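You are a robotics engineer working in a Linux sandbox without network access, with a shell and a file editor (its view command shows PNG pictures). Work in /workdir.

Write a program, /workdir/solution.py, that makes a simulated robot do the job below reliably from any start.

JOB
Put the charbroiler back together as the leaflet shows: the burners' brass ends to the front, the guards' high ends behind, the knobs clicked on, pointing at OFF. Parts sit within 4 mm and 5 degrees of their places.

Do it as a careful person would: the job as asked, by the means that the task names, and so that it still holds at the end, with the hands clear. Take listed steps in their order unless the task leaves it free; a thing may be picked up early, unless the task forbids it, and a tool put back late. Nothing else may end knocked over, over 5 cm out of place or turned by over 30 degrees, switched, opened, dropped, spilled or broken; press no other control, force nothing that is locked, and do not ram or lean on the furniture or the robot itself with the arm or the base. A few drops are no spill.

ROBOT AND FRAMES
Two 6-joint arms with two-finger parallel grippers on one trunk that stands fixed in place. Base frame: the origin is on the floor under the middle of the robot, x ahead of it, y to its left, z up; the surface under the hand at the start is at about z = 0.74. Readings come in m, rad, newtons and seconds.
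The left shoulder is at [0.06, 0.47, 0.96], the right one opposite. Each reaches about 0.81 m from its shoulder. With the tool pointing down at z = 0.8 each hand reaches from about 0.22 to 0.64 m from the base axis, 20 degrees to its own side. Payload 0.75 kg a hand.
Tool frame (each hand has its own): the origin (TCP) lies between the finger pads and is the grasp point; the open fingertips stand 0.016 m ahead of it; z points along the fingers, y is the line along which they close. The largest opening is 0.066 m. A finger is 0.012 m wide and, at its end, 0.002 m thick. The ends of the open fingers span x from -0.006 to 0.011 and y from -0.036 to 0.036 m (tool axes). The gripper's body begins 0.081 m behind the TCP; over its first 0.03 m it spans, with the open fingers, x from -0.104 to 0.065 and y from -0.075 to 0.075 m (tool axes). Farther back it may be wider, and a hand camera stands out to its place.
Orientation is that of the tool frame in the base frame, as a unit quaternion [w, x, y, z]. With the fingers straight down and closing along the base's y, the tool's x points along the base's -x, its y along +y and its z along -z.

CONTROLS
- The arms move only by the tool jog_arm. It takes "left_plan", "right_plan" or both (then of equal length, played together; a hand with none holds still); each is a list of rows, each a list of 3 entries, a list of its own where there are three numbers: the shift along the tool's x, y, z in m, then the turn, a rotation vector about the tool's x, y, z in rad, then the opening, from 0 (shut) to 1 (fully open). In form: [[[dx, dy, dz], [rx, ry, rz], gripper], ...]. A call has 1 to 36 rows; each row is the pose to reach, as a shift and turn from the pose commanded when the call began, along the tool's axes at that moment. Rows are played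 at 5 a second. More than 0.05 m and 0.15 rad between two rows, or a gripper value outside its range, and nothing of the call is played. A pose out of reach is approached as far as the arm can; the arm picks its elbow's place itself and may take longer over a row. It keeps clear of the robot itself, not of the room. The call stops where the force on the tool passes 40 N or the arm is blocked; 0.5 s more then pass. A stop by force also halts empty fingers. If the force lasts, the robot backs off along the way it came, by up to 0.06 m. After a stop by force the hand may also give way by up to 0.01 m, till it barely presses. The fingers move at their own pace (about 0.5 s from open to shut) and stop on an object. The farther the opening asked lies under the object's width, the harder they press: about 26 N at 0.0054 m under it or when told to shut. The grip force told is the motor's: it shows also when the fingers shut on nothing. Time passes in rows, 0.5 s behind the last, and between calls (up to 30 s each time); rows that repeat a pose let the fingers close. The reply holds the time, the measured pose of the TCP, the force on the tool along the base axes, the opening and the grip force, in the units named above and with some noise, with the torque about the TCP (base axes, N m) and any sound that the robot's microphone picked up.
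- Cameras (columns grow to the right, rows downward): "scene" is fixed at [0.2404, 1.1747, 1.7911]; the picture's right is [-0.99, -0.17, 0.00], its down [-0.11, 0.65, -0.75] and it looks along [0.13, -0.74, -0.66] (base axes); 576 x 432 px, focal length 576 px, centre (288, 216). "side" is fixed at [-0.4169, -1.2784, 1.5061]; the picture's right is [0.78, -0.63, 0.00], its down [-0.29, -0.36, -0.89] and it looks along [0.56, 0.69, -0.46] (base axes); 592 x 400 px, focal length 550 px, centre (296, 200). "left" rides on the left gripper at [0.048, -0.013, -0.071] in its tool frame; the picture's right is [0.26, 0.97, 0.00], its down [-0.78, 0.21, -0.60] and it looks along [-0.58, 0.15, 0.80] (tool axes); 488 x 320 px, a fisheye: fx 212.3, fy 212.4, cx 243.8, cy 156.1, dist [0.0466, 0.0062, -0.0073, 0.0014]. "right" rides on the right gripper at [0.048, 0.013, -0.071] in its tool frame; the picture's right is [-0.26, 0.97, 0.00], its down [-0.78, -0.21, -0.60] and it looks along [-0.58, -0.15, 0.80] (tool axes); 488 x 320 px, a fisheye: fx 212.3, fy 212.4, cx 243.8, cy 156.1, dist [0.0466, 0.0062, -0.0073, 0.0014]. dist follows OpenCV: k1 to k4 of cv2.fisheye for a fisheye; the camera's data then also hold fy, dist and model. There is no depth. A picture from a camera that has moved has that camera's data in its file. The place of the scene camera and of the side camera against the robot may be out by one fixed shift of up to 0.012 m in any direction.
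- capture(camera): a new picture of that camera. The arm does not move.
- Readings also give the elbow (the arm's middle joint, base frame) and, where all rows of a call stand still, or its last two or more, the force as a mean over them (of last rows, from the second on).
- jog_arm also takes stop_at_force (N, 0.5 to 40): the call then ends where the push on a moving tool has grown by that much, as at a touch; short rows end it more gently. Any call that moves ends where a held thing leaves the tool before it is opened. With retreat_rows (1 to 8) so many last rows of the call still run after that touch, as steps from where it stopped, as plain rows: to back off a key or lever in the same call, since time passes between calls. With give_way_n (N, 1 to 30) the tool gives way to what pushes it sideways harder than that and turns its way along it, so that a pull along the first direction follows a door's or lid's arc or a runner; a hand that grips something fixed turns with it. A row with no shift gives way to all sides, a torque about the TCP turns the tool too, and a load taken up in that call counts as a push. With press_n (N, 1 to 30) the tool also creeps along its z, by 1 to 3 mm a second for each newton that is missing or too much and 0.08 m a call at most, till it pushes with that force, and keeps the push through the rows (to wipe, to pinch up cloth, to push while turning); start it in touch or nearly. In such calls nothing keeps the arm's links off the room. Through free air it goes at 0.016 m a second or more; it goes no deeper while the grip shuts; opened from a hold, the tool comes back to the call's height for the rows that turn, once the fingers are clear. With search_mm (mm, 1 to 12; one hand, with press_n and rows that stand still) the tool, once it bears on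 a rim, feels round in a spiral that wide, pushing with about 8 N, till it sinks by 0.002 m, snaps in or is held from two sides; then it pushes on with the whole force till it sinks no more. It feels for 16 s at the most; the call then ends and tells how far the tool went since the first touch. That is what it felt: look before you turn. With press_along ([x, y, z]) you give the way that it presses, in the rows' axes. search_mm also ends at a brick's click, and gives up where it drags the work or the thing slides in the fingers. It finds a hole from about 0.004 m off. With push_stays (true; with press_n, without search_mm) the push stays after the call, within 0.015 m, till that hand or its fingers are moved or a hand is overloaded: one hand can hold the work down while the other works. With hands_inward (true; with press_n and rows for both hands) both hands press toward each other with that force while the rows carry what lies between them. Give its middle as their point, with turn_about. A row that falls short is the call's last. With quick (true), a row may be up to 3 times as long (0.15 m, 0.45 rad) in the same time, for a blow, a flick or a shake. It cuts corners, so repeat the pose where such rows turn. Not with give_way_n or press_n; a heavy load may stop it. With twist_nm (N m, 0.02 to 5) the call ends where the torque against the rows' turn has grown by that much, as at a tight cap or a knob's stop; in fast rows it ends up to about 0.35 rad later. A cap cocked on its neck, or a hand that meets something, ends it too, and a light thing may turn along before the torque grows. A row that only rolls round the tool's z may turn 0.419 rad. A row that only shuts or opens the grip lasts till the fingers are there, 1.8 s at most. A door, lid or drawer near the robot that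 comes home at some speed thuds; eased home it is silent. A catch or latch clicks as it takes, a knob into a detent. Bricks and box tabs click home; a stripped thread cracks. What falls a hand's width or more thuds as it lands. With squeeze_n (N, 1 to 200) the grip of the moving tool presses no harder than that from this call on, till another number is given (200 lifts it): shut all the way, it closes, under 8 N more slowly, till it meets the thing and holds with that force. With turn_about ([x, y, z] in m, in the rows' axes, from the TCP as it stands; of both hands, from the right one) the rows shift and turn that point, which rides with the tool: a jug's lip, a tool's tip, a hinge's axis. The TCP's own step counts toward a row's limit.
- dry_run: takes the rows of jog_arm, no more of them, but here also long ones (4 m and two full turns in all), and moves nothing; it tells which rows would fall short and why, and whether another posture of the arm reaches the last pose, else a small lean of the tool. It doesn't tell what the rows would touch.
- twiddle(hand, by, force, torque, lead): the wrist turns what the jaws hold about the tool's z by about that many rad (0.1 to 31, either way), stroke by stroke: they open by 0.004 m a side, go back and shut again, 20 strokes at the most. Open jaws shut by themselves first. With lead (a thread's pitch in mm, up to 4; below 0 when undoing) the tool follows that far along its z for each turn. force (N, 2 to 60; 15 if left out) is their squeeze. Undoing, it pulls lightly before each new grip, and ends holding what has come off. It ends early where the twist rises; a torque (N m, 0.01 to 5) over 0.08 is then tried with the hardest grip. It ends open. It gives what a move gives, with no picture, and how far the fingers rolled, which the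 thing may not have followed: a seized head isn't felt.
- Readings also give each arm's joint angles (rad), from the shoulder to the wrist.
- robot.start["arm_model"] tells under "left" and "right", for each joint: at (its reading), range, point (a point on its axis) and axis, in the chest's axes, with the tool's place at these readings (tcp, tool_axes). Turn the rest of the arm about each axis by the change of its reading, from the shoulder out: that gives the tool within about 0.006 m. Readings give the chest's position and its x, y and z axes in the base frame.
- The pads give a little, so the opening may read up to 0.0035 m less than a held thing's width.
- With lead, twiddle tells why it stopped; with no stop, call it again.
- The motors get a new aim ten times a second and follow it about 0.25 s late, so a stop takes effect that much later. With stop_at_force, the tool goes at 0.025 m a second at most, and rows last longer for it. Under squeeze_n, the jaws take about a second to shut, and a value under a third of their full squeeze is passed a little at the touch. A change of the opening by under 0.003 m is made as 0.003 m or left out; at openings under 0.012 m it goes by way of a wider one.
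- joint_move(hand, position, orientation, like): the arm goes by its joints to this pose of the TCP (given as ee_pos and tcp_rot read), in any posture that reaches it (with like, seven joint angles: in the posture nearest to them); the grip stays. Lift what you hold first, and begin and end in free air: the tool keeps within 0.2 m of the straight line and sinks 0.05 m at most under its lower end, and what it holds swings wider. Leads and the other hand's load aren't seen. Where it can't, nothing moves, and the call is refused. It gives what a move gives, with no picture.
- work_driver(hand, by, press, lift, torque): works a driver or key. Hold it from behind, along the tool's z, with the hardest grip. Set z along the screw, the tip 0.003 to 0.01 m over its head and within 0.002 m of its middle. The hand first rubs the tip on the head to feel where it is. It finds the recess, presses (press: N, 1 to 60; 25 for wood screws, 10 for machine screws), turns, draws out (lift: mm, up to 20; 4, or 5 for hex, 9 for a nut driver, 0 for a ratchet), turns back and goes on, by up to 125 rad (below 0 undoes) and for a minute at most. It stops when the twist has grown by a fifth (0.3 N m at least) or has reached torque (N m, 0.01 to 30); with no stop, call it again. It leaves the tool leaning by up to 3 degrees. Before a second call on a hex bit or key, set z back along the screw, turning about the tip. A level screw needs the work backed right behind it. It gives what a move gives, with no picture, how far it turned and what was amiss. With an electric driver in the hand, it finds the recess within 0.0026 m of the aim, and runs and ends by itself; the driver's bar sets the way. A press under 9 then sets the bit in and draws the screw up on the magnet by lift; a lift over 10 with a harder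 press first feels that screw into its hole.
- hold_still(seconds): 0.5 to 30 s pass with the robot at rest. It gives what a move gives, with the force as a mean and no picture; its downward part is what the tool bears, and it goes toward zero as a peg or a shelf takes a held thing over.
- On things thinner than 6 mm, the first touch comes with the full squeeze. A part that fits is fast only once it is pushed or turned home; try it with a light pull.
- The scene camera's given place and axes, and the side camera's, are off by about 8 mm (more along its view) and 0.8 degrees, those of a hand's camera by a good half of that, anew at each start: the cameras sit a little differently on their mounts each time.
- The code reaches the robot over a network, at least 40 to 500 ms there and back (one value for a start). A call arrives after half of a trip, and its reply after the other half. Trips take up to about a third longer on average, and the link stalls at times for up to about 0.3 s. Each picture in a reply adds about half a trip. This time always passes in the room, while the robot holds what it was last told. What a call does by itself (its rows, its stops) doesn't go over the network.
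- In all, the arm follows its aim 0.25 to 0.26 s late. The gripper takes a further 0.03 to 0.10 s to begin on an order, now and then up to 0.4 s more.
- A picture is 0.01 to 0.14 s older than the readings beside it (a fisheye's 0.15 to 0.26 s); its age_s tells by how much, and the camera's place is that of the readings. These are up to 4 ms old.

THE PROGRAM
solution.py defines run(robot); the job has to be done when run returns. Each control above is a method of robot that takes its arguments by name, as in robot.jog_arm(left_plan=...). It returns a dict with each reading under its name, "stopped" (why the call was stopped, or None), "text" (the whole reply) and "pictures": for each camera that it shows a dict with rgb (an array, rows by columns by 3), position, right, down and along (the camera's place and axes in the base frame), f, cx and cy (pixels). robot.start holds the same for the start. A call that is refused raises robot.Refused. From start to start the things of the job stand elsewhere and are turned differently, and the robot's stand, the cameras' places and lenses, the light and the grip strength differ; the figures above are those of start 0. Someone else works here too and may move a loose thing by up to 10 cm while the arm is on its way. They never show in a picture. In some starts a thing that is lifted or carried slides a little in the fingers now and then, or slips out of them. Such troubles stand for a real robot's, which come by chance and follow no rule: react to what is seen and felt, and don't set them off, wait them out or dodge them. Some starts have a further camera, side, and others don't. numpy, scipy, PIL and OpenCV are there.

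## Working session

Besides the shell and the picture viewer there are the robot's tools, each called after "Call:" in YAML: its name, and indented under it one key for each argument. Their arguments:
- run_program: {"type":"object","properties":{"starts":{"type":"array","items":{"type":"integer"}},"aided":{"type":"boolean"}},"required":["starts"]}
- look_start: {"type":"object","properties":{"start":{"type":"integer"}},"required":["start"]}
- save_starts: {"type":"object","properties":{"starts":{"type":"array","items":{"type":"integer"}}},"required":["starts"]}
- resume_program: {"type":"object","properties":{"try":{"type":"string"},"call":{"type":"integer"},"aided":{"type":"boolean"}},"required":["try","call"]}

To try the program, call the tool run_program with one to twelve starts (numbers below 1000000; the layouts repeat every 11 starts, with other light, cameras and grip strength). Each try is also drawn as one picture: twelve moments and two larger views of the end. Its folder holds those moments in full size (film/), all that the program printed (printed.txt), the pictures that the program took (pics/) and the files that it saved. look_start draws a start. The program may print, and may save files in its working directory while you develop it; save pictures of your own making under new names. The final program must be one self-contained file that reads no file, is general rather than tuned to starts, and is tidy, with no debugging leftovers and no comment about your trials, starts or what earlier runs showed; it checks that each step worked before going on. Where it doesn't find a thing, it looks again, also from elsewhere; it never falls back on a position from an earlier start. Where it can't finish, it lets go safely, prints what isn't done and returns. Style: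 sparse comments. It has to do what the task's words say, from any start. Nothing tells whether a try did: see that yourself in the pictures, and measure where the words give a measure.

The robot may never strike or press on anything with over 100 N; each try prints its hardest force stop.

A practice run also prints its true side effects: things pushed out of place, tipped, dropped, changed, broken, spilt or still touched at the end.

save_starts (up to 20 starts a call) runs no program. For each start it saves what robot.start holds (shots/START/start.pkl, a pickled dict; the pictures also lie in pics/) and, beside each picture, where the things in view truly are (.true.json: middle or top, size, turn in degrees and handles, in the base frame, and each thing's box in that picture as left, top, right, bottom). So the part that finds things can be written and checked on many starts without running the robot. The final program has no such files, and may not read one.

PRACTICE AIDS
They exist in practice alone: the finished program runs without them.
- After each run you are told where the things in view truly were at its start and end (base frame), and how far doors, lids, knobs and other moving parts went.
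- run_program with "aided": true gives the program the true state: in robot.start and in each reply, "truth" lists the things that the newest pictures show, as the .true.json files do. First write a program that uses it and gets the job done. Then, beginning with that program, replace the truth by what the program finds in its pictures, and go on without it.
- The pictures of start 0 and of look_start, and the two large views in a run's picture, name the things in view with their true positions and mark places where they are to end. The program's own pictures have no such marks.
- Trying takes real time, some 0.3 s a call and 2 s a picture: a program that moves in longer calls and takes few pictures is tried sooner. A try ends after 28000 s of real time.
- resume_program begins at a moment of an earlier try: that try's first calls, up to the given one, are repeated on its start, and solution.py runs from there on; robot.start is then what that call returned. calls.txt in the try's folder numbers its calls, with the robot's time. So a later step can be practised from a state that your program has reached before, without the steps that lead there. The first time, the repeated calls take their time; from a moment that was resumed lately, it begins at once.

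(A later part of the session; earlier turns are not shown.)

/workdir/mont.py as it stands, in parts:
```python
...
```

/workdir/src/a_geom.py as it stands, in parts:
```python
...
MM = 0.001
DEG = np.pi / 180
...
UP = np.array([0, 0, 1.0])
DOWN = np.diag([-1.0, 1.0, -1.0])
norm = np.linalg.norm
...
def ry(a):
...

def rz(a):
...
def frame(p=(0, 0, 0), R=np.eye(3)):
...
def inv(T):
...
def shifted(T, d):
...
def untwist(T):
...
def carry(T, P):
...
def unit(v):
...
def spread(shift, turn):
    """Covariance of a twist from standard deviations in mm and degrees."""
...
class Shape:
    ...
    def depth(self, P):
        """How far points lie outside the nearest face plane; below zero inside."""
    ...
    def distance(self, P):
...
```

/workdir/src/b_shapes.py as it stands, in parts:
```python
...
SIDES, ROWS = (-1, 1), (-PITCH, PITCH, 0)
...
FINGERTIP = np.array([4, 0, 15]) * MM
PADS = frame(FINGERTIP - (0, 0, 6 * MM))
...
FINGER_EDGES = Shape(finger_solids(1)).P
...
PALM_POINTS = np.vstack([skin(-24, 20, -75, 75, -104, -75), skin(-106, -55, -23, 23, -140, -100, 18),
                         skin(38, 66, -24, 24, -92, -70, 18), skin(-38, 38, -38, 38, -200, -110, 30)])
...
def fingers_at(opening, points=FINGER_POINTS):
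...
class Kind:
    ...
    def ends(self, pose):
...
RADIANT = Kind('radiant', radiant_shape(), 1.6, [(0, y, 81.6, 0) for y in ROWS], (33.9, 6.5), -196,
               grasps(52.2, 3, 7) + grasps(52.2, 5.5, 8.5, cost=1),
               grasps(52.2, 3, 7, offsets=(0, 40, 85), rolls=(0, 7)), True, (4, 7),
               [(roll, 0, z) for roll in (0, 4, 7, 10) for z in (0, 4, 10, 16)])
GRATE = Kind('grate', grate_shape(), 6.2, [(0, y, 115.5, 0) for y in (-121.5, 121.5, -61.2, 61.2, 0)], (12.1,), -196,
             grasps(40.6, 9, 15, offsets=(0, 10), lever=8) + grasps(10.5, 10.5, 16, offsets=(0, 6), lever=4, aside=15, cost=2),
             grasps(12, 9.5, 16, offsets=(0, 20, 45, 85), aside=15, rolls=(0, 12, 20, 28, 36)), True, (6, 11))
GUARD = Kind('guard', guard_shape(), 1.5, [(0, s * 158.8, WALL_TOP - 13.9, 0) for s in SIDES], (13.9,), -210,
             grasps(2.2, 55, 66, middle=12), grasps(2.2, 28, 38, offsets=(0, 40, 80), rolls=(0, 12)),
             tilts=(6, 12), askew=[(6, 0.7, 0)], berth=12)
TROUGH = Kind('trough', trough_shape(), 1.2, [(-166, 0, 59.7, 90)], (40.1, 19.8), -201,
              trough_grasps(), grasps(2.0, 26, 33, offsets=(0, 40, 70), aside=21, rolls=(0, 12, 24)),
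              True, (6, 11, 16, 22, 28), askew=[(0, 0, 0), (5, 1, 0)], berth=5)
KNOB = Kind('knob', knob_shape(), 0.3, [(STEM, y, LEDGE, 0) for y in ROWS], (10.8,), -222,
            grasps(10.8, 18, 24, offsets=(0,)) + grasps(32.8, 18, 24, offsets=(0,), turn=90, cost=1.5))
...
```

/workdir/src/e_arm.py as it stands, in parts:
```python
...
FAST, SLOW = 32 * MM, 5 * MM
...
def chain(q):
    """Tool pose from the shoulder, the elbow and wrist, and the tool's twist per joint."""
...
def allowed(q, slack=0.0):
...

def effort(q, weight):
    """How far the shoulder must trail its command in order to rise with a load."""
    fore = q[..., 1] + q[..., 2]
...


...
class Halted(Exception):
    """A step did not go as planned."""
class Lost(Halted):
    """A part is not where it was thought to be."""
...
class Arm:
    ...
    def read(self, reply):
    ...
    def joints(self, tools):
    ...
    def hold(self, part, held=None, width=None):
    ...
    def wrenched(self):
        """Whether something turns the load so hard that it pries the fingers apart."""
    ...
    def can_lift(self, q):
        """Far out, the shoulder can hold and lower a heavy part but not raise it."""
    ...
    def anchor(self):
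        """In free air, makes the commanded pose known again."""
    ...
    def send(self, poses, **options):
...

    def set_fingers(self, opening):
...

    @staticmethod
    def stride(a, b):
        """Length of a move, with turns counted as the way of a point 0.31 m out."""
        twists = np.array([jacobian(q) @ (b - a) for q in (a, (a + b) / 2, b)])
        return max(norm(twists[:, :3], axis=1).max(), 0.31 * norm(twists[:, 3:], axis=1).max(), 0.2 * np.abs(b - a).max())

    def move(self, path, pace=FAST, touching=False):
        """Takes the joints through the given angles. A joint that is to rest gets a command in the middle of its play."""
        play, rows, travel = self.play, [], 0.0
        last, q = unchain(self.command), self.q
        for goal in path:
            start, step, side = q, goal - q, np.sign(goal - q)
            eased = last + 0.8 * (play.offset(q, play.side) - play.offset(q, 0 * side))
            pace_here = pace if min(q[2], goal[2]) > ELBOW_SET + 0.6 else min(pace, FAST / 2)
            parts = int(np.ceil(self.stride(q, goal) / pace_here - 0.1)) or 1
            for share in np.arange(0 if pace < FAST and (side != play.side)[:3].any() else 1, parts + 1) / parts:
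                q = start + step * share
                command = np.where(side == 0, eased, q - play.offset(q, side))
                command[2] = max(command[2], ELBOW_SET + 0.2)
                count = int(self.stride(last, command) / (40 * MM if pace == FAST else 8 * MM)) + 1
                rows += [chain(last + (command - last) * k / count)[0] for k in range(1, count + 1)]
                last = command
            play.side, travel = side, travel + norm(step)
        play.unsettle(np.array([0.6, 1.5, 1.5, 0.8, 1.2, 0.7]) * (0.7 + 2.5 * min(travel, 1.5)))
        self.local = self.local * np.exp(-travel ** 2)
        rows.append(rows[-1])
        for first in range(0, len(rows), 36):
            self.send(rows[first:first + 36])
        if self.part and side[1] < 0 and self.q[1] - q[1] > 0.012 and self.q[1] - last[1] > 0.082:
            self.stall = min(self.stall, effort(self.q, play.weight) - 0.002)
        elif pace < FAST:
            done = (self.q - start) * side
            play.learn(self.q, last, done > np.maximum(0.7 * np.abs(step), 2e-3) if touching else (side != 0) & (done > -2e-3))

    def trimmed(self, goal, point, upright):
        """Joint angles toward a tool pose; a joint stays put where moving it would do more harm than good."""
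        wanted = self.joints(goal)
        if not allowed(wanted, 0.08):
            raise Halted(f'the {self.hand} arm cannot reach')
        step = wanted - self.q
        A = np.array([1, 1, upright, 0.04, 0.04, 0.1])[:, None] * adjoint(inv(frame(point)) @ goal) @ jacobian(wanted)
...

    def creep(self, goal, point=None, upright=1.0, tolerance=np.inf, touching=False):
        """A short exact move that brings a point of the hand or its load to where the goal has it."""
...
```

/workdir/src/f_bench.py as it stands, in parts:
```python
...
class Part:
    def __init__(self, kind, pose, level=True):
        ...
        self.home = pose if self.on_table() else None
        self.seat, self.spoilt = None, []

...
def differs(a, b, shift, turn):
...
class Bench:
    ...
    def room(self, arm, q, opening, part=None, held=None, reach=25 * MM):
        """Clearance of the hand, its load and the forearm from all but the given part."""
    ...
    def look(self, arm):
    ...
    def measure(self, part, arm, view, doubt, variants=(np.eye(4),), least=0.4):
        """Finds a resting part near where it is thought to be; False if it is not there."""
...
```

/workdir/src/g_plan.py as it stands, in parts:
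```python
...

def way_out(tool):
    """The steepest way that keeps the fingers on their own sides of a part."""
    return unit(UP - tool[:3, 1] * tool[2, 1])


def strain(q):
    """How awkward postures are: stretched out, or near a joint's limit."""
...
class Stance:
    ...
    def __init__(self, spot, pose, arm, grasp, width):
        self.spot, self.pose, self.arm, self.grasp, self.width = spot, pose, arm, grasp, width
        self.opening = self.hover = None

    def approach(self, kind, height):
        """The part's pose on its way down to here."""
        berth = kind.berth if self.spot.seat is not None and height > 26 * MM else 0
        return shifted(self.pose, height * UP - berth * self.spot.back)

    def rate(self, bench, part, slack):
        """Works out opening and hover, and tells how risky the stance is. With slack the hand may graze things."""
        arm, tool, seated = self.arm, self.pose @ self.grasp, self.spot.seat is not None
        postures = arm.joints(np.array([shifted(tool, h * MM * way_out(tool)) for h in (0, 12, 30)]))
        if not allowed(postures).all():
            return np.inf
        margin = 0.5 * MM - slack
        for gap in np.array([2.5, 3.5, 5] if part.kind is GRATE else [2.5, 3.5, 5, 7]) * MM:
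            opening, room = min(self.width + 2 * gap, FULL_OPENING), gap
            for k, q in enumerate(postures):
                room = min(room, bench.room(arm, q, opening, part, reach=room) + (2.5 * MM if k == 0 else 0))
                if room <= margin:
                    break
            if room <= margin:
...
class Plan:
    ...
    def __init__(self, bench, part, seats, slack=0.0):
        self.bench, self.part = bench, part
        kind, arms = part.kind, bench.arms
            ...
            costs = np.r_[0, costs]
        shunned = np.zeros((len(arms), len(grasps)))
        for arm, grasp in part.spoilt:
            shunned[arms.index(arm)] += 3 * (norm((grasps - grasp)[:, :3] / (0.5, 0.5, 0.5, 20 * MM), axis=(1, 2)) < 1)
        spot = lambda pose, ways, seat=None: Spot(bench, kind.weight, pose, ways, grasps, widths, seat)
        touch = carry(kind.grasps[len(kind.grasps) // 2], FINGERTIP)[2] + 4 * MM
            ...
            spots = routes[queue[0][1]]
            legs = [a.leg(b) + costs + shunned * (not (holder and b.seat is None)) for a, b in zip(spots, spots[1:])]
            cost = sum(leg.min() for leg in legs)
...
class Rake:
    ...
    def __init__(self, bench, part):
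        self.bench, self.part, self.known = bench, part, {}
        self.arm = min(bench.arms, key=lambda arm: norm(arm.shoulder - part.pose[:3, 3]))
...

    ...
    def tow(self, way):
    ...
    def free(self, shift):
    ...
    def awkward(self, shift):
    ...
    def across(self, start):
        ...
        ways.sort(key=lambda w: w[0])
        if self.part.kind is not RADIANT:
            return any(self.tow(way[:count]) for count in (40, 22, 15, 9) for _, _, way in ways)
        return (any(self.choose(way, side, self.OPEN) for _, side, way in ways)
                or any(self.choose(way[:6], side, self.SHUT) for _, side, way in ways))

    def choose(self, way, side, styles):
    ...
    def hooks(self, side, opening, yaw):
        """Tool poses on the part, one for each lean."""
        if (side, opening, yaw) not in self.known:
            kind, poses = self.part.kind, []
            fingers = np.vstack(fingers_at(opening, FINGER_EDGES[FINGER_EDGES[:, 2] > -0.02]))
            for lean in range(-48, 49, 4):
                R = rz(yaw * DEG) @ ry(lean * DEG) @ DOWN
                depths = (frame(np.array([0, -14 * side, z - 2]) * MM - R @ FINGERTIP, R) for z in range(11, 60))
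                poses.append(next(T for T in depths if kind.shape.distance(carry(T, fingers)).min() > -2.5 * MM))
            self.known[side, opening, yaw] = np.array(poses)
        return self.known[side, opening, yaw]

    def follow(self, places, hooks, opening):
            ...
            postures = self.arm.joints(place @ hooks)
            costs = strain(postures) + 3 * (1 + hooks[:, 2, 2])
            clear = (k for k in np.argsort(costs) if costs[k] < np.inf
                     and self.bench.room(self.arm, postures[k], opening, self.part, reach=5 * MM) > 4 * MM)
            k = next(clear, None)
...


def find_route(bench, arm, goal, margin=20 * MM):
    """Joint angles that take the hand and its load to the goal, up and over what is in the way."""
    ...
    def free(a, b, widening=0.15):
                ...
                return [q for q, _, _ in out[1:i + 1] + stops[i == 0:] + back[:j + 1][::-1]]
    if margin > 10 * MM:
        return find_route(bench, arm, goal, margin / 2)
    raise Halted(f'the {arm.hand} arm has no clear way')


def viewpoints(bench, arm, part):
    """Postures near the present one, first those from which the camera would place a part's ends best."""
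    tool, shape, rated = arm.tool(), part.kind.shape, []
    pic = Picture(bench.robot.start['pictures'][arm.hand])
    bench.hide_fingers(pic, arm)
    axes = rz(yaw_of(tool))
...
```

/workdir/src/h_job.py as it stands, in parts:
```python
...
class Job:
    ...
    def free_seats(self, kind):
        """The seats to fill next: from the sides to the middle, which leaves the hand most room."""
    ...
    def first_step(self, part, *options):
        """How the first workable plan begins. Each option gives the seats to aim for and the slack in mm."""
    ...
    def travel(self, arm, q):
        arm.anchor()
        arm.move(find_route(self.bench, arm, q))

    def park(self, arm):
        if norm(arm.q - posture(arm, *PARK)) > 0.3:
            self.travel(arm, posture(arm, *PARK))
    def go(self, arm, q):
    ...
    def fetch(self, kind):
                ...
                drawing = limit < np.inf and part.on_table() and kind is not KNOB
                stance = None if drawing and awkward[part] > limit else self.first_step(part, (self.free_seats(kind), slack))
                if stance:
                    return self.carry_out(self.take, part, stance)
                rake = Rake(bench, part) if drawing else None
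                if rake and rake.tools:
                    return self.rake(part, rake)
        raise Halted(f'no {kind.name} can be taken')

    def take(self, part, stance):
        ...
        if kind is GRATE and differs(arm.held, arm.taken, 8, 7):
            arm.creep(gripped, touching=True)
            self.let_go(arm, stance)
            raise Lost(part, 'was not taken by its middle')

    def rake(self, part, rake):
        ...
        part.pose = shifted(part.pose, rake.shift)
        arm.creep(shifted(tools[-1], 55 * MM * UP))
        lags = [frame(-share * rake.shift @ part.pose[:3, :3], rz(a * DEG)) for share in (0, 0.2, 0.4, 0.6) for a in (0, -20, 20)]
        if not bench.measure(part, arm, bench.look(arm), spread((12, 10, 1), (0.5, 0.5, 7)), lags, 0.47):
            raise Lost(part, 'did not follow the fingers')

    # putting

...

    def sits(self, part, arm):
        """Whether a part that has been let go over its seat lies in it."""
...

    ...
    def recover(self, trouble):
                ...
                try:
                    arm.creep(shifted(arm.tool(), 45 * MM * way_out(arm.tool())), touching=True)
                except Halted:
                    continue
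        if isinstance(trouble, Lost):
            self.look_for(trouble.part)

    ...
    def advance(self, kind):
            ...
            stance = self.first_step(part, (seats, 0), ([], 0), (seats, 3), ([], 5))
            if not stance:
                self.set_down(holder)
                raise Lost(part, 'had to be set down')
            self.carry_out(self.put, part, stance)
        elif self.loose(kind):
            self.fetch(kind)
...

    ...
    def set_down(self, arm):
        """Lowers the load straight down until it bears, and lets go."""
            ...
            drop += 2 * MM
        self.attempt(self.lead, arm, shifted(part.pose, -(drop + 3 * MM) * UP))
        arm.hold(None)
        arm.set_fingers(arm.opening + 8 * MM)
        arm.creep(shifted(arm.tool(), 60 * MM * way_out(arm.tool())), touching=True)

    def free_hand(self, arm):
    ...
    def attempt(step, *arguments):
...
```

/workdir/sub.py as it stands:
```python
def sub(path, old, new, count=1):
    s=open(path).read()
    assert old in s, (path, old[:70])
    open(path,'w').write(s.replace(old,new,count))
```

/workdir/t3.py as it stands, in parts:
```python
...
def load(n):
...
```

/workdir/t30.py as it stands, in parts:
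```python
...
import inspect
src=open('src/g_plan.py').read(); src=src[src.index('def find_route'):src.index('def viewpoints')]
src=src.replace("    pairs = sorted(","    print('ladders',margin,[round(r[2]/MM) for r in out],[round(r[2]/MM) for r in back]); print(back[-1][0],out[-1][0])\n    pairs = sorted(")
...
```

```bash
cd /workdir && cat > t40.py <<'EOF'
exec(open('off.py').read())
np.set_printoptions(precision=1,suppress=True,linewidth=200)
for run,a,b in (('027_start38',304,309),('027_start38',364,369),('027_start37',379,386),('027_start37',400,407)):
    for m in pickle.load(open('runs/%s/moves.pkl'%run,'rb')):
        if a<=m['n']<=b:
            tip=lambda q:carry(chain(q)[0],FINGERTIP)/MM
            print(m['n'],len(m['path']),'from',tip(m['q0']),'goal',tip(m['path'][-1]),'err',tip(m['q'])-tip(m['path'][-1]),'side',m['side'].astype(int),'F',m['force'])
    print()
EOF
python3 t40.py; python3 t15.py 027_start38:303 027_start38:311; sed -n 304,310p runs/027_start38/calls.txt | cut -c1-150
```

```text
304 1 from [ 609.2 -125.4 -152.6] goal [ 612.3 -127.1 -181.3] err [ 8.  -2.5  7.7] side [ 0  1  0  0 -1 -1] F [-5.3, 1.5, 2.0]
305 1 from [ 620.3 -129.6 -173.6] goal [ 612.1 -127.5 -181.3] err [-2.   0.3 -2.7] side [0 0 1 0 1 1] F [6.8, -3.0, -1.4]
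306 1 from [ 610.1 -127.2 -184. ] goal [ 612.2 -127.2 -181.3] err [-0.3  0.  -0.7] side [ 0 -1  0  1 -1 -1] F [3.5, -0.5, -5.0]
307 1 from [ 612.  -127.2 -182.1] goal [ 612.2 -127.2 -196.2] err [ 2.  -2.2  5.1] side [ 0  1  0  1 -1 -1] F [1.0, -0.6, 3.1]
308 2 from [ 614.2 -129.4 -191.1] goal [ 562.7 -126.  -198. ] err [ 0.  -0.   1.7] side [-1 -1  1 -1  1  1] F [12.9, -2.4, -5.0]

364 1 from [ 597.8 -125.7 -155. ] goal [ 601.  -126.7 -181.5] err [2.1 0.2 1. ] side [ 0  1  0  1 -1 -1] F [-6.9, 1.0, 2.5]
365 1 from [ 603.1 -126.4 -180.4] goal [ 600.9 -126.6 -181.2] err [ 1.6 -0.8  0.8] side [ 0  0  0 -1  1  1] F [3.2, -0.9, -0.9]
366 1 from [ 602.5 -127.4 -180.4] goal [ 600.9 -126.7 -196.4] err [ 2.2 -0.1  1.7] side [ 0  1  0  1 -1  0] F [-12.0, 3.1, 3.4]
367 2 from [ 603.1 -126.9 -194.6] goal [ 561.2 -126.7 -197.9] err [5.4 0.9 8.7] side [-1 -1  1  1 -1 -1] F [13.8, -3.1, -0.2]
369 1 from [ 566.2 -125.8 -189.3] goal [ 561.3 -126.7 -142.9] err [-2.3  0.1 -5.8] side [ 0 -1 -1 -1  1  1] F [1.1, 0.3, -4.3]

379 1 from [ 638.4 -188.5 -153.9] goal [ 637.7 -188.5 -184.6] err [ 0.1  0.3 -1.1] side [ 0  1  0  1 -1 -1] F [-8.1, 2.9, 3.7]
380 1 from [ 637.8 -188.3 -185.7] goal [ 637.6 -188.4 -198.5] err [ 1.5 -0.4  3.9] side [ 0  1  0  1 -1 -1] F [-2.4, 0.8, 2.8]
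382 5 from [ 639.1 -188.9 -194.6] goal [ 507.6 -197.7 -200.1] err [4.7 0.  3.1] side [ 1  1 -1 -1  1  1] F [-13.6, 5.0, 1.8]
384 1 from [ 512.5 -197.7 -196.9] goal [ 507.5 -198.  -145.4] err [-0.5 -0.5  0.5] side [ 0 -1  0 -1  1  1] F [5.1, -2.0, -5.3]
386 1 from [ 507.  -198.5 -144.9] goal [ 507.  -198.6  -99.9] err [ 2.2 -0.7  3.8] side [ 0 -1 -1  0  1  0] F [-1.7, 0.3, -4.9]

401 1 from [ 636.8 -187.8 -155.1] goal [ 636.5 -188.5 -184.6] err [ 1.2 -0.7  0.6] side [ 0  1  0  1 -1 -1] F [-0.8, 0.2, 3.3]
402 1 from [ 637.8 -189.2 -183.9] goal [ 636.5 -188.4 -198.5] err [1.3 0.5 3.1] side [ 0  1  0  1 -1 -1] F [-6.2, 3.9, 5.3]
404 5 from [ 637.8 -187.9 -195.4] goal [ 506.4 -197.7 -200.1] err [ 4.7 -0.3  7.1] side [ 1  1 -1 -1  1  1] F [-8.0, 5.0, 6.2]
406 1 from [ 510.9 -197.9 -193. ] goal [ 506.4 -198.  -145.4] err [-3.3 -0.8 -1.1] side [ 0 -1 -1 -1  1  0] F [-1.0, -0.1, -5.0]

304 586.4 s jog_arm
305 588.0 s jog_arm
306 589.5 s jog_arm
307 591.7 s jog_arm
308 596.5 s jog_arm
309 597.7 s jog_arm
310 600.9 s jog_arm
```

```bash
cd /workdir && python3 - <<'EOF'
import cv2,glob,numpy as np
ims=[]
for n in (2,3,4,7,9,0):
    im=cv2.imread('shots/%d/pics/000_scene.png'%n); ims.append(cv2.resize(im[100:430,60:500],None,fx=1.1,fy=1.1))
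cv2.imwrite('view/a.png',np.vstack([np.hstack(ims[:3]),np.hstack(ims[3:])]))
EOF
```

```text
(no output)
```

View /workdir/view/a.png

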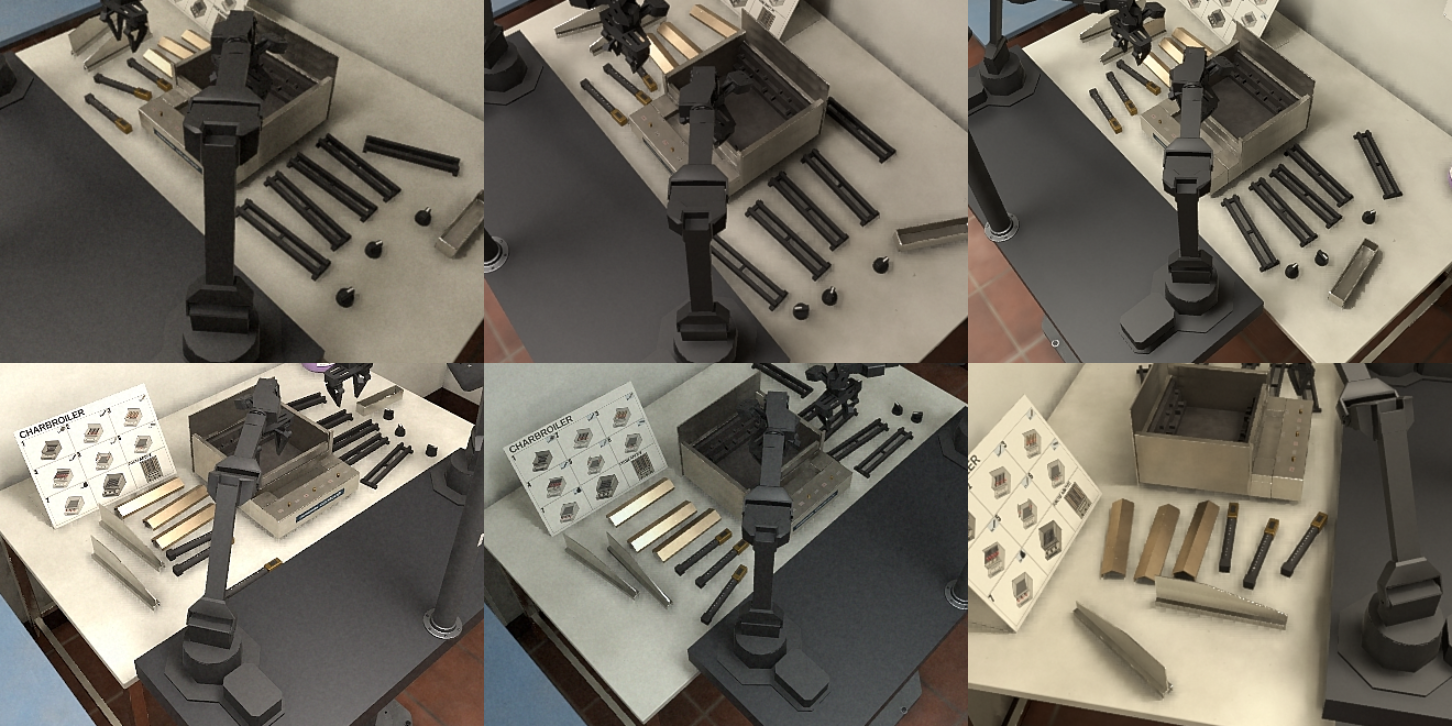

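```bash
cd /workdir && cat > /tmp/e.py <<'EOF'
from sub import sub
g='src/g_plan.py'
sub(g, '''        """Tool poses on the part, one for each lean."""
        if (side, opening, yaw) not in self.known:
            kind, poses = self.part.kind, []
            fingers = np.vstack(fingers_at(opening, FINGER_EDGES[FINGER_EDGES[:, 2] > -0.02]))
            for lean in range(-48, 49, 4):
                R = rz(yaw * DEG) @ ry(lean * DEG) @ DOWN
                depths = (frame(np.array([0, -14 * side, z - 2]) * MM - R @ FINGERTIP, R) for z in range(11, 60))
                poses.append(next(T for T in depths if kind.shape.distance(carry(T, fingers)).min() > -2.5 * MM))
            self.known[side, opening, yaw] = np.array(poses)
        return self.known[side, opening, yaw]
''', '''        """Tool poses with the fingertips just behind the part, one for each lean."""
        shape, fingers, poses = self.part.kind.shape, np.vstack(fingers_at(opening, FINGER_EDGES)), []
        for lean in range(-45, 46, 3):
            R = rz(yaw * DEG) @ ry(lean * DEG) @ DOWN
            x, y, z = R @ fingers[fingers[:, 2] > 14.5 * MM].T
            pose = frame((-x.mean(), -side * (shape.high[1] + 3.5 * MM + (y * side).max()), 5 * MM - z.min()), R)
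            if shape.distance(carry(pose, np.vstack([*fingers_at(opening), PALM_POINTS]))).min() > -4 * MM:
                poses.append(pose)
        return np.array(poses)
''')
sub(g, "self.bench, self.part, self.known = bench, part, {}", "self.bench, self.part = bench, part")
sub(g, """            costs = strain(postures) + 3 * (1 + hooks[:, 2, 2])
""", """            costs = strain(postures) + 40 * (1 + hooks[:, 2, 2])
""")
sub(g, "self.part, reach=5 * MM) > 4 * MM)", "self.part, reach=4 * MM) > 2.5 * MM)")
sub(g, """        if self.part.kind is not RADIANT:
            return any(self.tow(way[:count]) for count in (40, 22, 15, 9) for _, _, way in ways)
        return (any(self.choose(way, side, self.OPEN) for _, side, way in ways)
                or any(self.choose(way[:6], side, self.SHUT) for _, side, way in ways))
""", """        hooking = self.part.kind is RADIANT
        return (any(self.tow(way[:count]) for count in ((40,) if hooking else (40, 22, 15, 9)) for _, _, way in ways)
                or hooking and any(self.choose(way, side, self.OPEN) for _, side, way in ways)
                or hooking and any(self.choose(way[:6], side, self.SHUT) for _, side, way in ways))
""")
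# stance leeway
sub(g, """        self.opening = self.hover = None

""", """        self.opening = self.hover = None
        self.leeway = [0, 0]

    def find_leeway(self, bench):
        \"\"\"How far the hand has room and strength to pitch its load either way.\"\"\"
        arm = self.arm
        for k, side in enumerate(SIDES):
            for pitch in side * np.array([1, 2, 3, 4.5, 6]) * DEG:
                q = arm.joints(self.pose @ frame(2 * MM * UP, ry(pitch)) @ self.grasp)
                feasible = allowed(q, 0.04) and (arm.can_lift(q) or abs(pitch) < 2.5 * DEG)
                if not feasible or bench.room(arm, q, self.width, arm.part, reach=MM) < -MM:
                    break
                self.leeway[k] = pitch

    def eased(self, pose):
        \"\"\"The given pose of the load, but for any swing that the hand cannot undo.\"\"\"
        pitch = untwist(inv(self.pose) @ pose @ inv(self.grasp @ self.arm.held))[4]
        return pose @ frame(R=ry(np.clip(pitch, *self.leeway) - pitch))

""")
# shunning
sub(g, """        shunned = np.zeros((len(arms), len(grasps)))
        for arm, grasp in part.spoilt:
            shunned[arms.index(arm)] += 3 * (norm((grasps - grasp)[:, :3] / (0.5, 0.5, 0.5, 20 * MM), axis=(1, 2)) < 1)
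""", """        shunned = {False: np.zeros((len(arms), len(grasps))), True: np.zeros((len(arms), len(grasps)))}
        for arm, grasp, seating in part.spoilt:
            alike = norm((grasps - grasp)[:, :3] / (0.5, 0.5, 0.5, 20 * MM), axis=(1, 2)) < 1
            for key in shunned if seating is None else [seating]:
                shunned[key][arms.index(arm)] += 3 * alike
""")
sub(g, "costs + shunned * (not (holder and b.seat is None)) for a, b", "costs + shunned[b.seat is not None] for a, b")
# routes
sub(g, """    if margin > 10 * MM:
        return find_route(bench, arm, goal, margin / 2)
""", """    if margin > 10 * MM:
        return find_route(bench, arm, goal, margin / 2)
    rng = np.random.default_rng(int(1e4 * norm(arm.q)))
    for _ in range(400):
        i, j = rng.integers(len(out)), rng.integers(len(back))
        shares = np.clip(rng.uniform(-0.5, 1.5, 6), 0, 1)
        hub = stop(out[i][0] + (back[j][0] - out[i][0]) * shares + rng.normal(0, (0.2, 0, 0.1, 0, 0.15, 0)))
        if allowed(hub[0]) and hub[2] > 0.8 * margin and free(out[i], hub) and free(hub, back[j]):
            return [q for q, _, _ in out[1:i + 1] + [hub, hub] + back[:j + 1][::-1]]
""")
a='src/e_arm.py'
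sub(a, """        for first in range(0, len(rows), 36):
            self.send(rows[first:first + 36])
        if self.part""", """        for first in range(0, len(rows), 36):
            self.send(rows[first:first + 36])
        if self.part""")
sub(a, """    def trimmed(self, goal""", """    def heave(self):
        \"\"\"Tries the shoulder alone where it may be too weak to rise; a rise of the whole arm would then end in a dip.\"\"\"
        if self.part and self.can_lift(self.q) and effort(self.q, self.play.weight) > self.stall - 0.008:
            self.move([self.q - (0, 0.035, 0, 0, 0, 0)], SLOW)
            if not self.can_lift(self.q):
                raise Halted(f'the {self.hand} arm cannot lift a {self.part.kind.name} here')

    def rise(self, height, tool=None):
        \"\"\"Takes the hand up from a pose, as steeply as it can reach.\"\"\"
        tool = self.tool() if tool is None else tool
        ways = (unit((1 - share) * way_out(tool) - share * tool[:3, 2]) for share in (0, 0.25, 0.5, 0.75, 1))
        goals = (shifted(tool, height * way) for way in ways)
        self.creep(next((goal for goal in goals if allowed(self.joints(goal), 0.05)), tool), touching=True)

    def trimmed(self, goal""")
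sub(a, """def effort(q, weight):""", """def way_out(tool):
    \"\"\"The steepest way that keeps the fingers on their own sides of a part.\"\"\"
    return unit(UP - tool[:3, 1] * tool[2, 1])


def effort(q, weight):""")
sub(g, '''def way_out(tool):
    """The steepest way that keeps the fingers on their own sides of a part."""
    return unit(UP - tool[:3, 1] * tool[2, 1])


''', '')
h='src/h_job.py'
s=open(h).read()
i,j=s.index("    @staticmethod\n    def lead("), s.index("    def sits(")
s=s[:i]+'''    @staticmethod
    def lead(stance, pose, **options):
        stance.arm.creep(stance.eased(pose) @ inv(stance.arm.held), pose[:3, 3], touching=True, **options)

    def line_up(self, stance, pose, tolerance):
        arm, part = stance.arm, stance.arm.part
        for _ in range(4):
            arm.creep(stance.eased(pose) @ inv(arm.held), pose[:3, 3], 0.4, tolerance)
            self.bench.look(arm)
            if arm.wrenched():
                raise Halted(f'a {part.kind.name} met something on its way')
            if np.abs(part.kind.misfit(part.pose, stance.eased(pose)) * (1, 1, 0.4)).max() < 1.2 * tolerance:
                break

    def square_up(self, stance, seat):
        """Leads a guard, its front a little low, against the back plate, which sets it level and shows where it lies."""
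        arm, at = stance.arm, lambda back: seat @ frame((back * MM, 0, 35 * MM), ry(-2 * DEG))
        self.line_up(stance, at(-7), 1.5 * MM)
        for pose in map(at, (8, 13, 18)):
            self.lead(stance, pose)
            if (inv(pose) @ arm.part.pose)[0, 3] < -3 * MM:
                break
        lying, pads = inv(seat) @ arm.part.pose, frame((inv(seat) @ arm.tool() @ PADS)[:3, 3])
        lying = pads @ frame(R=ry(np.arcsin(lying[2, 0]))) @ inv(pads) @ lying
        lying[0, 3] = 1.5 * MM
        arm.hold(arm.part, inv(arm.tool()) @ seat @ lying, arm.width)

    def hang(self, stance):
        """Sets the raised leg of a tilted guard on its wall, and slides it across until it drops astride."""
        axes = stance.spot.pose[:3, :3] * (1, np.sign(stance.pose[2, 1]), 1)
        at = lambda *offset: shifted(stance.pose, axes @ offset * MM)
        self.square_up(stance, at(0, -3, 0))
        self.lead(stance, at(2, -4, 20))
        self.line_up(stance, at(0, -4, 17), MM)
        for pose in (at(0.5, -4, 8), at(0.5, 4, 8), at(1, 2, -1)):
            self.lead(stance, pose)
        self.bench.look(stance.arm)
        if GUARD.misfit(stance.arm.part.pose, stance.pose)[:, 2].max() > 7 * MM:
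            raise Halted('a guard caught on its wall')

    def passes(self, stance, gate, at):
        """Whether the load gets below a gate at the given depth. Where it catches, it is rubbed sideways."""
        arm, part = stance.arm, stance.arm.part

        def caught():
            self.bench.look(arm)
            return part.kind.misfit(part.pose, stance.pose)[:, 2].max() > gate - 3.5 * MM or arm.wrenched()

        def sunk(aside):
            droop = abs(stance.eased(at(aside))[2, 0]) * part.kind.shape.high[0]
            return shifted(at(aside), -np.clip(droop, 0, max(gate - 9 * MM, 0)) * UP)

        self.lead(stance, sunk(0))
        if gate < 4 * MM or not caught():
            return True
        off = (part.kind.ends(part.pose) - part.kind.ends(at(0))) @ stance.spot.pose[:3, :3]
        toward = -np.sign(off[off[:, 2].argmax(), 1])
        for aside in (3.5 * toward, -3.5 * toward, 0):
            self.lead(stance, sunk(aside))
        return not caught()

    def tuck(self, stance, gate):
        """Lowers one end past its guide first and slides it to the wall, so that the other end clears its own.
        Pushing on the wall drives the soft arm sideways, which the aim allows for. Gives the shift that centres the load."""
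        arm, seat, kind = stance.arm, stance.spot.pose, stance.arm.part.kind
        inward = -2.5 * np.sign(kind.seats[stance.spot.seat][1, 3]) * (kind is GRATE)
        at = lambda back, aside, up, pitch: (
            seat @ frame(np.array([way * back, aside + inward, up]) * MM + gate * UP, ry(way * pitch * DEG)) @ inv(seat) @ stance.pose)
        way, tilt = 1, 2.5 * arm.can_lift(arm.q)
        for _ in range(3):
            self.line_up(stance, at(-4, 0, 9, tilt), 1.5 * MM)
            lying = arm.part.pose[:3, 0]
            if way * lying[2] * (lying @ seat[:3, 0]) > 1.5 * DEG:
                way = -way
                self.lead(stance, at(-4, 0, 9, tilt))
            drift = 0.6 * way * arm.side
            self.lead(stance, at(-4, 0, -5, tilt))
            self.lead(stance, at(5.5, 3.7 * drift, -5, tilt))
            if self.passes(stance, gate, lambda aside: at(3.5, aside + 1.7 * drift, -9.5, 0)):
                return np.clip((inv(seat) @ arm.part.pose)[0, 3] - way * 1.5 * MM, -3 * MM, 3 * MM) * seat[:3, 0]
        raise Halted(f'a {kind.name} keeps catching at an end')

    def thread(self, stance, gate):
        """Lowers the load between two cheeks."""
        arm, kind, held, along = stance.arm, stance.arm.part.kind, stance.arm.held, 0
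        at = lambda height, aside: shifted(stance.approach(kind, height), stance.spot.pose[:3, 1] * aside * MM + stance.pose[:3, 0] * along)
        for _ in range(3):
            self.line_up(stance, at(gate + 4 * MM, 0), 0.8 * MM)
            if self.passes(stance, gate, lambda aside: at(max(gate - 9 * MM, -MM), aside)):
                return
            if differs(arm.held, held, 8, 10):
                break
            misfit = kind.misfit(arm.part.pose, stance.pose)
            along += np.clip(0.3 * (misfit[0, 2] - misfit[1, 2]), -2 * MM, 2 * MM) * (kind is TROUGH)
        raise Halted(f'a {kind.name} keeps catching at a side')

    def lower(self, stance):
        """Lowers the load through each guide of its seat."""
        kind = stance.arm.part.kind
        raised = carry(stance.pose, kind.shape.corners)[:, 2].min() - stance.spot.pose[2, 3]
        for k, gate in enumerate(kind.gates - raised):
            if k == 0 and kind is not TROUGH:
                stance.pose = shifted(stance.pose, self.tuck(stance, gate))
            elif gate > MM:
                self.thread(stance, gate)
            else:
                return self.line_up(stance, stance.pose, 0.8 * MM)
        if kind is GRATE:
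            self.lead(stance, shifted(stance.pose, 3 * MM * UP), upright=0.4, tolerance=0.8 * MM)
        self.lead(stance, stance.pose)

    def press_on(self, stance):
        """Sets a knob on its stem and pushes until it snaps home."""
        arm, seat = stance.arm, stance.pose
        for force, search in ((20, 3), (26, 5), (30, 7)):
            if arm.part.pose[2, 3] > seat[2, 3] + 5 * MM or force == 30:
                self.line_up(stance, shifted(seat, (KNOB.gates[0] + 3 * MM) * UP), 0.7 * MM)
            reply = arm.send([arm.command] * 4, press_n=force, press_along=(-arm.tool()[2, :3]).tolist(), search_mm=search)
            self.bench.look(arm)
            if 'snap' in reply['text'].partition('heard')[2]:
                return
        raise Halted('a knob does not snap onto its stem')

    def put(self, part, stance):
        bench, arm, seat, kind = self.bench, stance.arm, stance.spot.seat, part.kind
        self.go(arm, arm.joints(stance.approach(kind, stance.hover) @ inv(arm.held)))
        bench.look(arm)
        if differs(arm.held, inv(stance.grasp), 4, 4):
            return
        stance.find_leeway(bench)
        if seat is None:
            self.line_up(stance, shifted(stance.pose, 9 * MM * UP), 2 * MM)
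            self.lead(stance, stance.pose, tolerance=1.5 * MM)
        else:
            {KNOB: self.press_on, GUARD: self.hang}.get(kind, self.lower)(stance)
        self.let_go(arm, stance, min((stance.spot.pose @ turn for turn in kind.turns), key=lambda T: norm(T - stance.pose)))
        part.level = seat is None
        if seat is None:
            if not bench.measure(part, arm, bench.look(arm), spread((4, 4, 1), (0.5, 0.5, 4))):
                raise Lost(part, 'is not where it was set down')
        elif self.sits(part, arm):
            part.seat = seat

    @staticmethod
    def let_go(arm, stance, pose):
        arm.part.pose, tool = pose, arm.tool()
        arm.hold(None)
        arm.set_fingers(stance.opening)
        arm.rise(25 * MM, tool)
        arm.rise(max(stance.hover, 45 * MM), tool)

'''+s[j:]
open(h,'w').write(s)
sub(h, """            arm.creep(gripped, touching=True)
            self.let_go(arm, stance)
""", """            arm.creep(gripped, touching=True)
            self.let_go(arm, stance, part.pose)
""")
sub(h, """        arm.anchor()
        arm.move(find_route(self.bench, arm, q))
""", """        arm.anchor()
        if q[1] < arm.q[1] - 0.03:
            arm.heave()
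        arm.move(find_route(self.bench, arm, q))
""")
sub(h, """        arm.creep(shifted(tools[-1], 55 * MM * UP))
""", """        arm.rise(55 * MM, tools[-1])
""")
sub(h, """                try:
                    arm.creep(shifted(arm.tool(), 45 * MM * way_out(arm.tool())), touching=True)
                except Halted:
                    continue
""", """                self.attempt(arm.rise, 45 * MM)
""")
sub(h, """    @staticmethod
    def carry_out(step, part, stance):
        \"\"\"A grasp with which a step fails is shunned in later plans.\"\"\"
        try:
            step(part, stance)
        except Halted:
            part.spoilt.append((stance.arm, stance.grasp))
            raise
""", """    def carry_out(self, step, part, stance):
        \"\"\"A grasp with which a step fails is shunned for such steps in later plans.\"\"\"
        try:
            step(part, stance)
        except Halted:
            part.spoilt.append((stance.arm, stance.grasp, None if step == self.take else stance.spot.seat is not None))
            raise
""")
sub(h, """            if not stance:
                self.set_down(holder)
                raise Lost(part, 'had to be set down')
            self.carry_out(self.put, part, stance)
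""", """            if stance:
                return self.carry_out(self.put, part, stance)
            self.set_down(holder)
            if not self.bench.measure(part, holder, self.bench.look(holder), spread((4, 4, 6), (10, 3, 3))):
                raise Lost(part, 'is not where it was set down')
""")
sub(h, """        self.attempt(self.lead, arm, shifted(part.pose, -(drop + 3 * MM) * UP))
        arm.hold(None)
        arm.set_fingers(arm.opening + 8 * MM)
        arm.creep(shifted(arm.tool(), 60 * MM * way_out(arm.tool())), touching=True)
""", """        self.attempt(arm.creep, shifted(arm.tool(), -(drop + 3 * MM) * UP))
        part.level = False
        arm.hold(None)
        arm.set_fingers(arm.opening + 8 * MM)
        arm.rise(60 * MM)
""")
# a rake that does not move its part
sub(h, """        if not bench.measure(part, arm, bench.look(arm), spread((12, 10, 1), (0.5, 0.5, 7)), lags, 0.47):
            raise Lost(part, 'did not follow the fingers')
""", """        if not bench.measure(part, arm, bench.look(arm), spread((12, 10, 1), (0.5, 0.5, 7)), lags, 0.47):
            raise Lost(part, 'did not follow the fingers')
        part.balky = norm((part.pose - planned)[:3, 3]) < 0.3 * norm(rake.shift)
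""")
sub(h, "for share in (0, 0.2, 0.4, 0.6) for a in (0, -20, 20)]", "for share in np.arange(6) / 5 for a in (0, -20, 20)]")
sub(h, """                stance = None if drawing and awkward[part] > limit else self.first_step(part, (self.free_seats(kind), slack))
""", """                direct = not drawing or awkward[part] <= limit or part.balky
                stance = direct and self.first_step(part, (self.free_seats(kind), slack))
""")
sub('src/f_bench.py', "self.seat, self.spoilt = None, []", "self.seat, self.spoilt, self.balky = None, [], False")
EOF
PYTHONPATH=. python3 /tmp/e.py && ./build.sh && (export OMP_NUM_THREADS=1; K=radiant V=1 python3 t18.py 2 3 4 5 6 7 > o1.txt 2>&1 & K=radiant V=1 python3 t18.py 8 9 10 11 12 > o2.txt 2>&1; wait; cat o1.txt o2.txt | cut -c1-200 | tail -30); cat t18.py | head -60
```

```text
2113 solution.py
radiant 0.38 -0.08 cost 0.5 0.2s 2 r b1.55 p24 r0 o-1 t0 y0 z0 op5.0 h50 | r b0.88 p24 r0 o-1 t0 y0 z0 op6.9 h48 2
7 ra4R ra1 ra7R ra3 <160> ra4R ra0 | route 21 5s max 0.8 plan 7s max 1.4
radiant 0.61 0.33 cost 1.8 1.3s 1 l b0.96 p-32 r0 o1 t0 y0 z0 op6.9 h50 | l b0.94 p-32 r0 o1 t-7 y0 z3 op2.5 h45 2
radiant 0.53 0.36 cost 5.9 1.3s 0 l b1.37 p0 r0 o0 t0 y0 z0 op6.9 h50 | r b0.77 p-40 r0 o-2 t-7 y0 z7 op2.5 h41 4
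radiant 0.38 0.02 cost 3.4 0.7s 0 r b1.31 p-40 r0 o-2 t0 y0 z0 op5.0 h50 | r b0.77 p-40 r0 o-2 t-7 y0 z7 op2.5 h41 2
radiant 0.59 0.32 cost 2.2 0.4s 2 l b1.17 p-40 r0 o2 t0 y0 z0 op6.9 h50 | l b0.77 p-40 r0 o2 t7 y0 z3 op6.9 h45 2
8 ra2 ra6R ra3 <120> ra2 | route 14 4s max 0.8 plan 5s max 1.3
radiant 0.49 0.31 cost 1.1 1.7s 1 l b1.41 p-16 r0 o-0 t0 y0 z0 op6.9 h50 | l b0.83 p-16 r0 o-0 t7 y0 z3 op3.5 h45 2
radiant 0.57 0.34 cost 4.6 2.1s 0 l b1.14 p0 r0 o0 t0 y0 z0 op6.9 h50 | r b0.86 p-32 r0 o-1 t-7 y0 z3 op2.5 h45 4
radiant 0.33 0.00 cost 2.1 1.2s 0 r b1.35 p-32 r0 o-1 t0 y0 z0 op5.0 h50 | r b0.86 p-32 r0 o-1 t-7 y0 z3 op2.5 h45 2
radiant 0.58 0.33 cost 1.2 0.3s 2 l b1.04 p-40 r0 o2 t0 y0 z0 op6.9 h50 | l b0.86 p-40 r0 o2 t0 y0 z0 op6.9 h48 2
9 ra1 ra5R ra2 <100T7> ra1 | route 14 4s max 0.8 plan 8s max 2.3
radiant 0.48 0.30 cost 1.8 2.9s 1 l b1.28 p-32 r0 o-1 t0 y0 z0 op6.9 h50 | l b0.93 p-32 r0 o-1 t7 y0 z3 op2.5 h45 2
radiant 0.57 0.28 cost 3.7 1.9s 0 l b1.04 p-8 r0 o0 t0 y0 z0 op6.9 h50 | r b0.95 p-24 r0 o-1 t-7 y0 z7 op3.5 h41 4
radiant 0.32 -0.03 cost 1.2 1.0s 0 r b1.43 p-24 r0 o-1 t0 y0 z0 op5.0 h50 | r b0.95 p-24 r0 o-1 t-7 y0 z7 op3.5 h41 2
radiant 0.56 0.27 cost 2.5 0.2s 2 l b1.18 p40 r0 o14 t0 y0 z0 op6.9 h50 | l b0.78 p40 r0 o14 t7 y0 z3 op6.9 h45 2
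10 ra2 ra4R ra1 <100T7> ra3 | route 14 4s max 1.0 plan 8s max 2.9
radiant 0.49 0.19 cost 3.8 1.8s 0 l b1.42 p24 r0 o1 t0 y0 z0 op6.9 h50 | r b1.03 p-8 r0 o-0 t-7 y0 z3 op3.5 h45 4
radiant 0.34 -0.10 cost 0.7 1.6s 0 r b1.43 p-8 r0 o-0 t0 y0 z0 op6.9 h50 | r b1.03 p-8 r0 o-0 t-7 y0 z3 op3.5 h45 2
radiant 0.58 0.22 cost 5.3 0.8s 1 l b1.06 p24 r0 o1 t0 y0 z0 op6.9 h50 | r b0.87 p32 r0 o-1 t10 y0 z5 op3.5 h43 4
radiant 0.34 -0.10 cost 2.2 0.5s 1 r b1.77 p32 r0 o-1 t0 y0 z0 op5.0 h50 | r b0.87 p32 r0 o-1 t10 y0 z5 op3.5 h43 2
radiant 0.67 0.22 cost 5.4 0.5s 2 l b0.69 p32 r0 o13 t-4 y-1 z0 op3.5 h50 | r b0.93 p16 r0 o0 t0 y0 z0 op6.9 h48 4
radiant 0.34 -0.13 cost 0.2 0.2s 2 r b1.21 p16 r0 o0 t0 y0 z0 op5.0 h50 | r b0.93 p16 r0 o0 t0 y0 z0 op6.9 h48 2
11 ra4R ra1 ra5R ra2 ra5R ra0 | route 20 5s max 0.7 plan 9s max 1.8
radiant 0.47 0.27 cost 3.3 1.8s 1 l b1.58 p-40 r0 o2 t0 y0 z0 op6.9 h50 | l b0.75 p-40 r0 o2 t-7 y0 z7 op2.5 h41 2
radiant 0.59 0.26 cost 4.1 1.8s 0 l b0.80 p24 r0 o1 t0 y0 z0 op6.9 h50 | r b1.00 p-16 r0 o-0 t-7 y0 z3 op3.5 h45 4
radiant 0.32 -0.07 cost 0.8 1.6s 0 r b1.49 p-16 r0 o-0 t0 y0 z0 op5.0 h50 | r b1.00 p-16 r0 o-0 t-7 y0 z3 op3.5 h45 2
radiant 0.57 0.26 cost 3.4 0.4s 2 l b0.98 p16 r0 o0 t0 y0 z0 op6.9 h50 | r b0.90 p24 r0 o-1 t4 y0 z2 op6.9 h46 4
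radiant 0.32 -0.07 cost 0.6 0.3s 2 r b1.62 p24 r0 o-1 t0 y0 z0 op5.0 h50 | r b0.90 p24 r0 o-1 t4 y0 z2 op6.9 h46 2
12 ra3 ra4R ra1 <110> ra3R ra1 | route 17 5s max 0.7 plan 8s max 1.8
# kinematic dry run of the whole job: python3 t18.py 2 3 ...
exec(open('t3.py').read().split("if __name__")[0])
V=os.environ.get('V')
def move(a,path,pace=FAST,touching=False):
    a.q=np.array(path[-1]); a.command=chain(a.q)[0]
    if a.part: a.part.pose=a.tool()@a.held
Arm.move=move; Arm.anchor=lambda a:None; Arm.send=lambda a,*x,**k:{'text':'click','stopped':None}
PEND=[0]
def sf(a,w): a.opening=w if w or not PEND[0] else PEND[0]-1*MM; a.grip=w/.066
Arm.set_fingers=sf
def creep(a,goal,*x,**k):
    q=a.joints(goal)
    if not allowed(q,.08): raise Halted('cannot reach')
    if q[1]<a.q[1] and not a.can_lift(a.q): q=a.trimmed(goal,goal[:3,3],1.0)
    move(a,[q])
Arm.creep=creep
Bench.look=lambda b,a:None; Bench.measure=lambda *a,**k:True
ot=Job.take
def take(j,part,s):
    PEND[0]=s.width; ot(j,part,s); PEND[0]=0
Job.take=take
Job.press_on=lambda j,a,s:creep(a,s@inv(a.held))
Job.square_up=lambda *a:None; Arm.wrenched=lambda a:False
viewpoints=lambda b,a,p:[a.q]
ST=dict()
oroute=find_route
FAILS=[]
def find_route(b,a,goal,*x,**k):
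    t=time.time()
    try: r=oroute(b,a,goal,*x,**k)
    except Halted:
        print('  NO ROUTE',a.hand,a.part and a.part.kind.name,a.tool()[:3,3],a.tool(goal)[:3,3],'%.1fs'%(time.time()-t)); r=[goal]
    ST['route'].append(time.time()-t); return r
op=Plan.__init__
def pi(P,b,part,*a,**k):
    t=time.time(); op(P,b,part,*a,**k); ST['plan'].append(time.time()-t)
    if not any(x.part for x in b.arms):
        ST['txt'].append('%s%.0f%s'%(part.kind.name[:2],P.cost,'R' if len(P.steps)>2 else ''))
        if V: print(part.kind.name,'%.2f %.2f'%tuple(part.pose[:2,3]),'cost %.1f %.1fs'%(P.cost,time.time()-t),P.steps[-1].spot.seat if P.steps else None,' | '.join(desc(s) for s in P.steps[:1]+P.steps[-1:]),len(P.steps))
Plan.__init__=pi
ork=Job.rake
def rk(j,part,r): ST['txt'].append('<%.0f%s%s>'%(norm(r.shift)/MM,'T%.0f'%(np.arcsin(abs(r.tools[0][2,1]))/DEG) if r.gripping else '','' if r.opening else 's')); ork(j,part,r)
Job.rake=rk
for n in map(int,sys.argv[1:]):
    J=Job.__new__(Job); J.bench=B=load(n); ST.update(route=[],plan=[],txt=[])
    for a in B.arms: move(a,[posture(a,*PARK)]); a.opening=.066
    for kind in KINDS:
        if kind.name not in os.environ.get('K',kind.name) or not J.install(kind):
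            if kind.name in os.environ.get('K',kind.name): ST['txt'].append('FAIL')
            for a in B.arms: a.hold(None); move(a,[posture(a,*PARK)])
            for p in J.loose(kind): p.seat=J.free_seats(kind)[0]; p.pose=B.body@kind.seats[p.seat]
    print(n,' '.join(ST['txt']),'| route %d %.0fs max %.1f plan %.0fs max %.1f'%(len(ST['route']),sum(ST['route']),max(ST['route']),sum(ST['plan']),max(ST['plan'])),flush=True)
```

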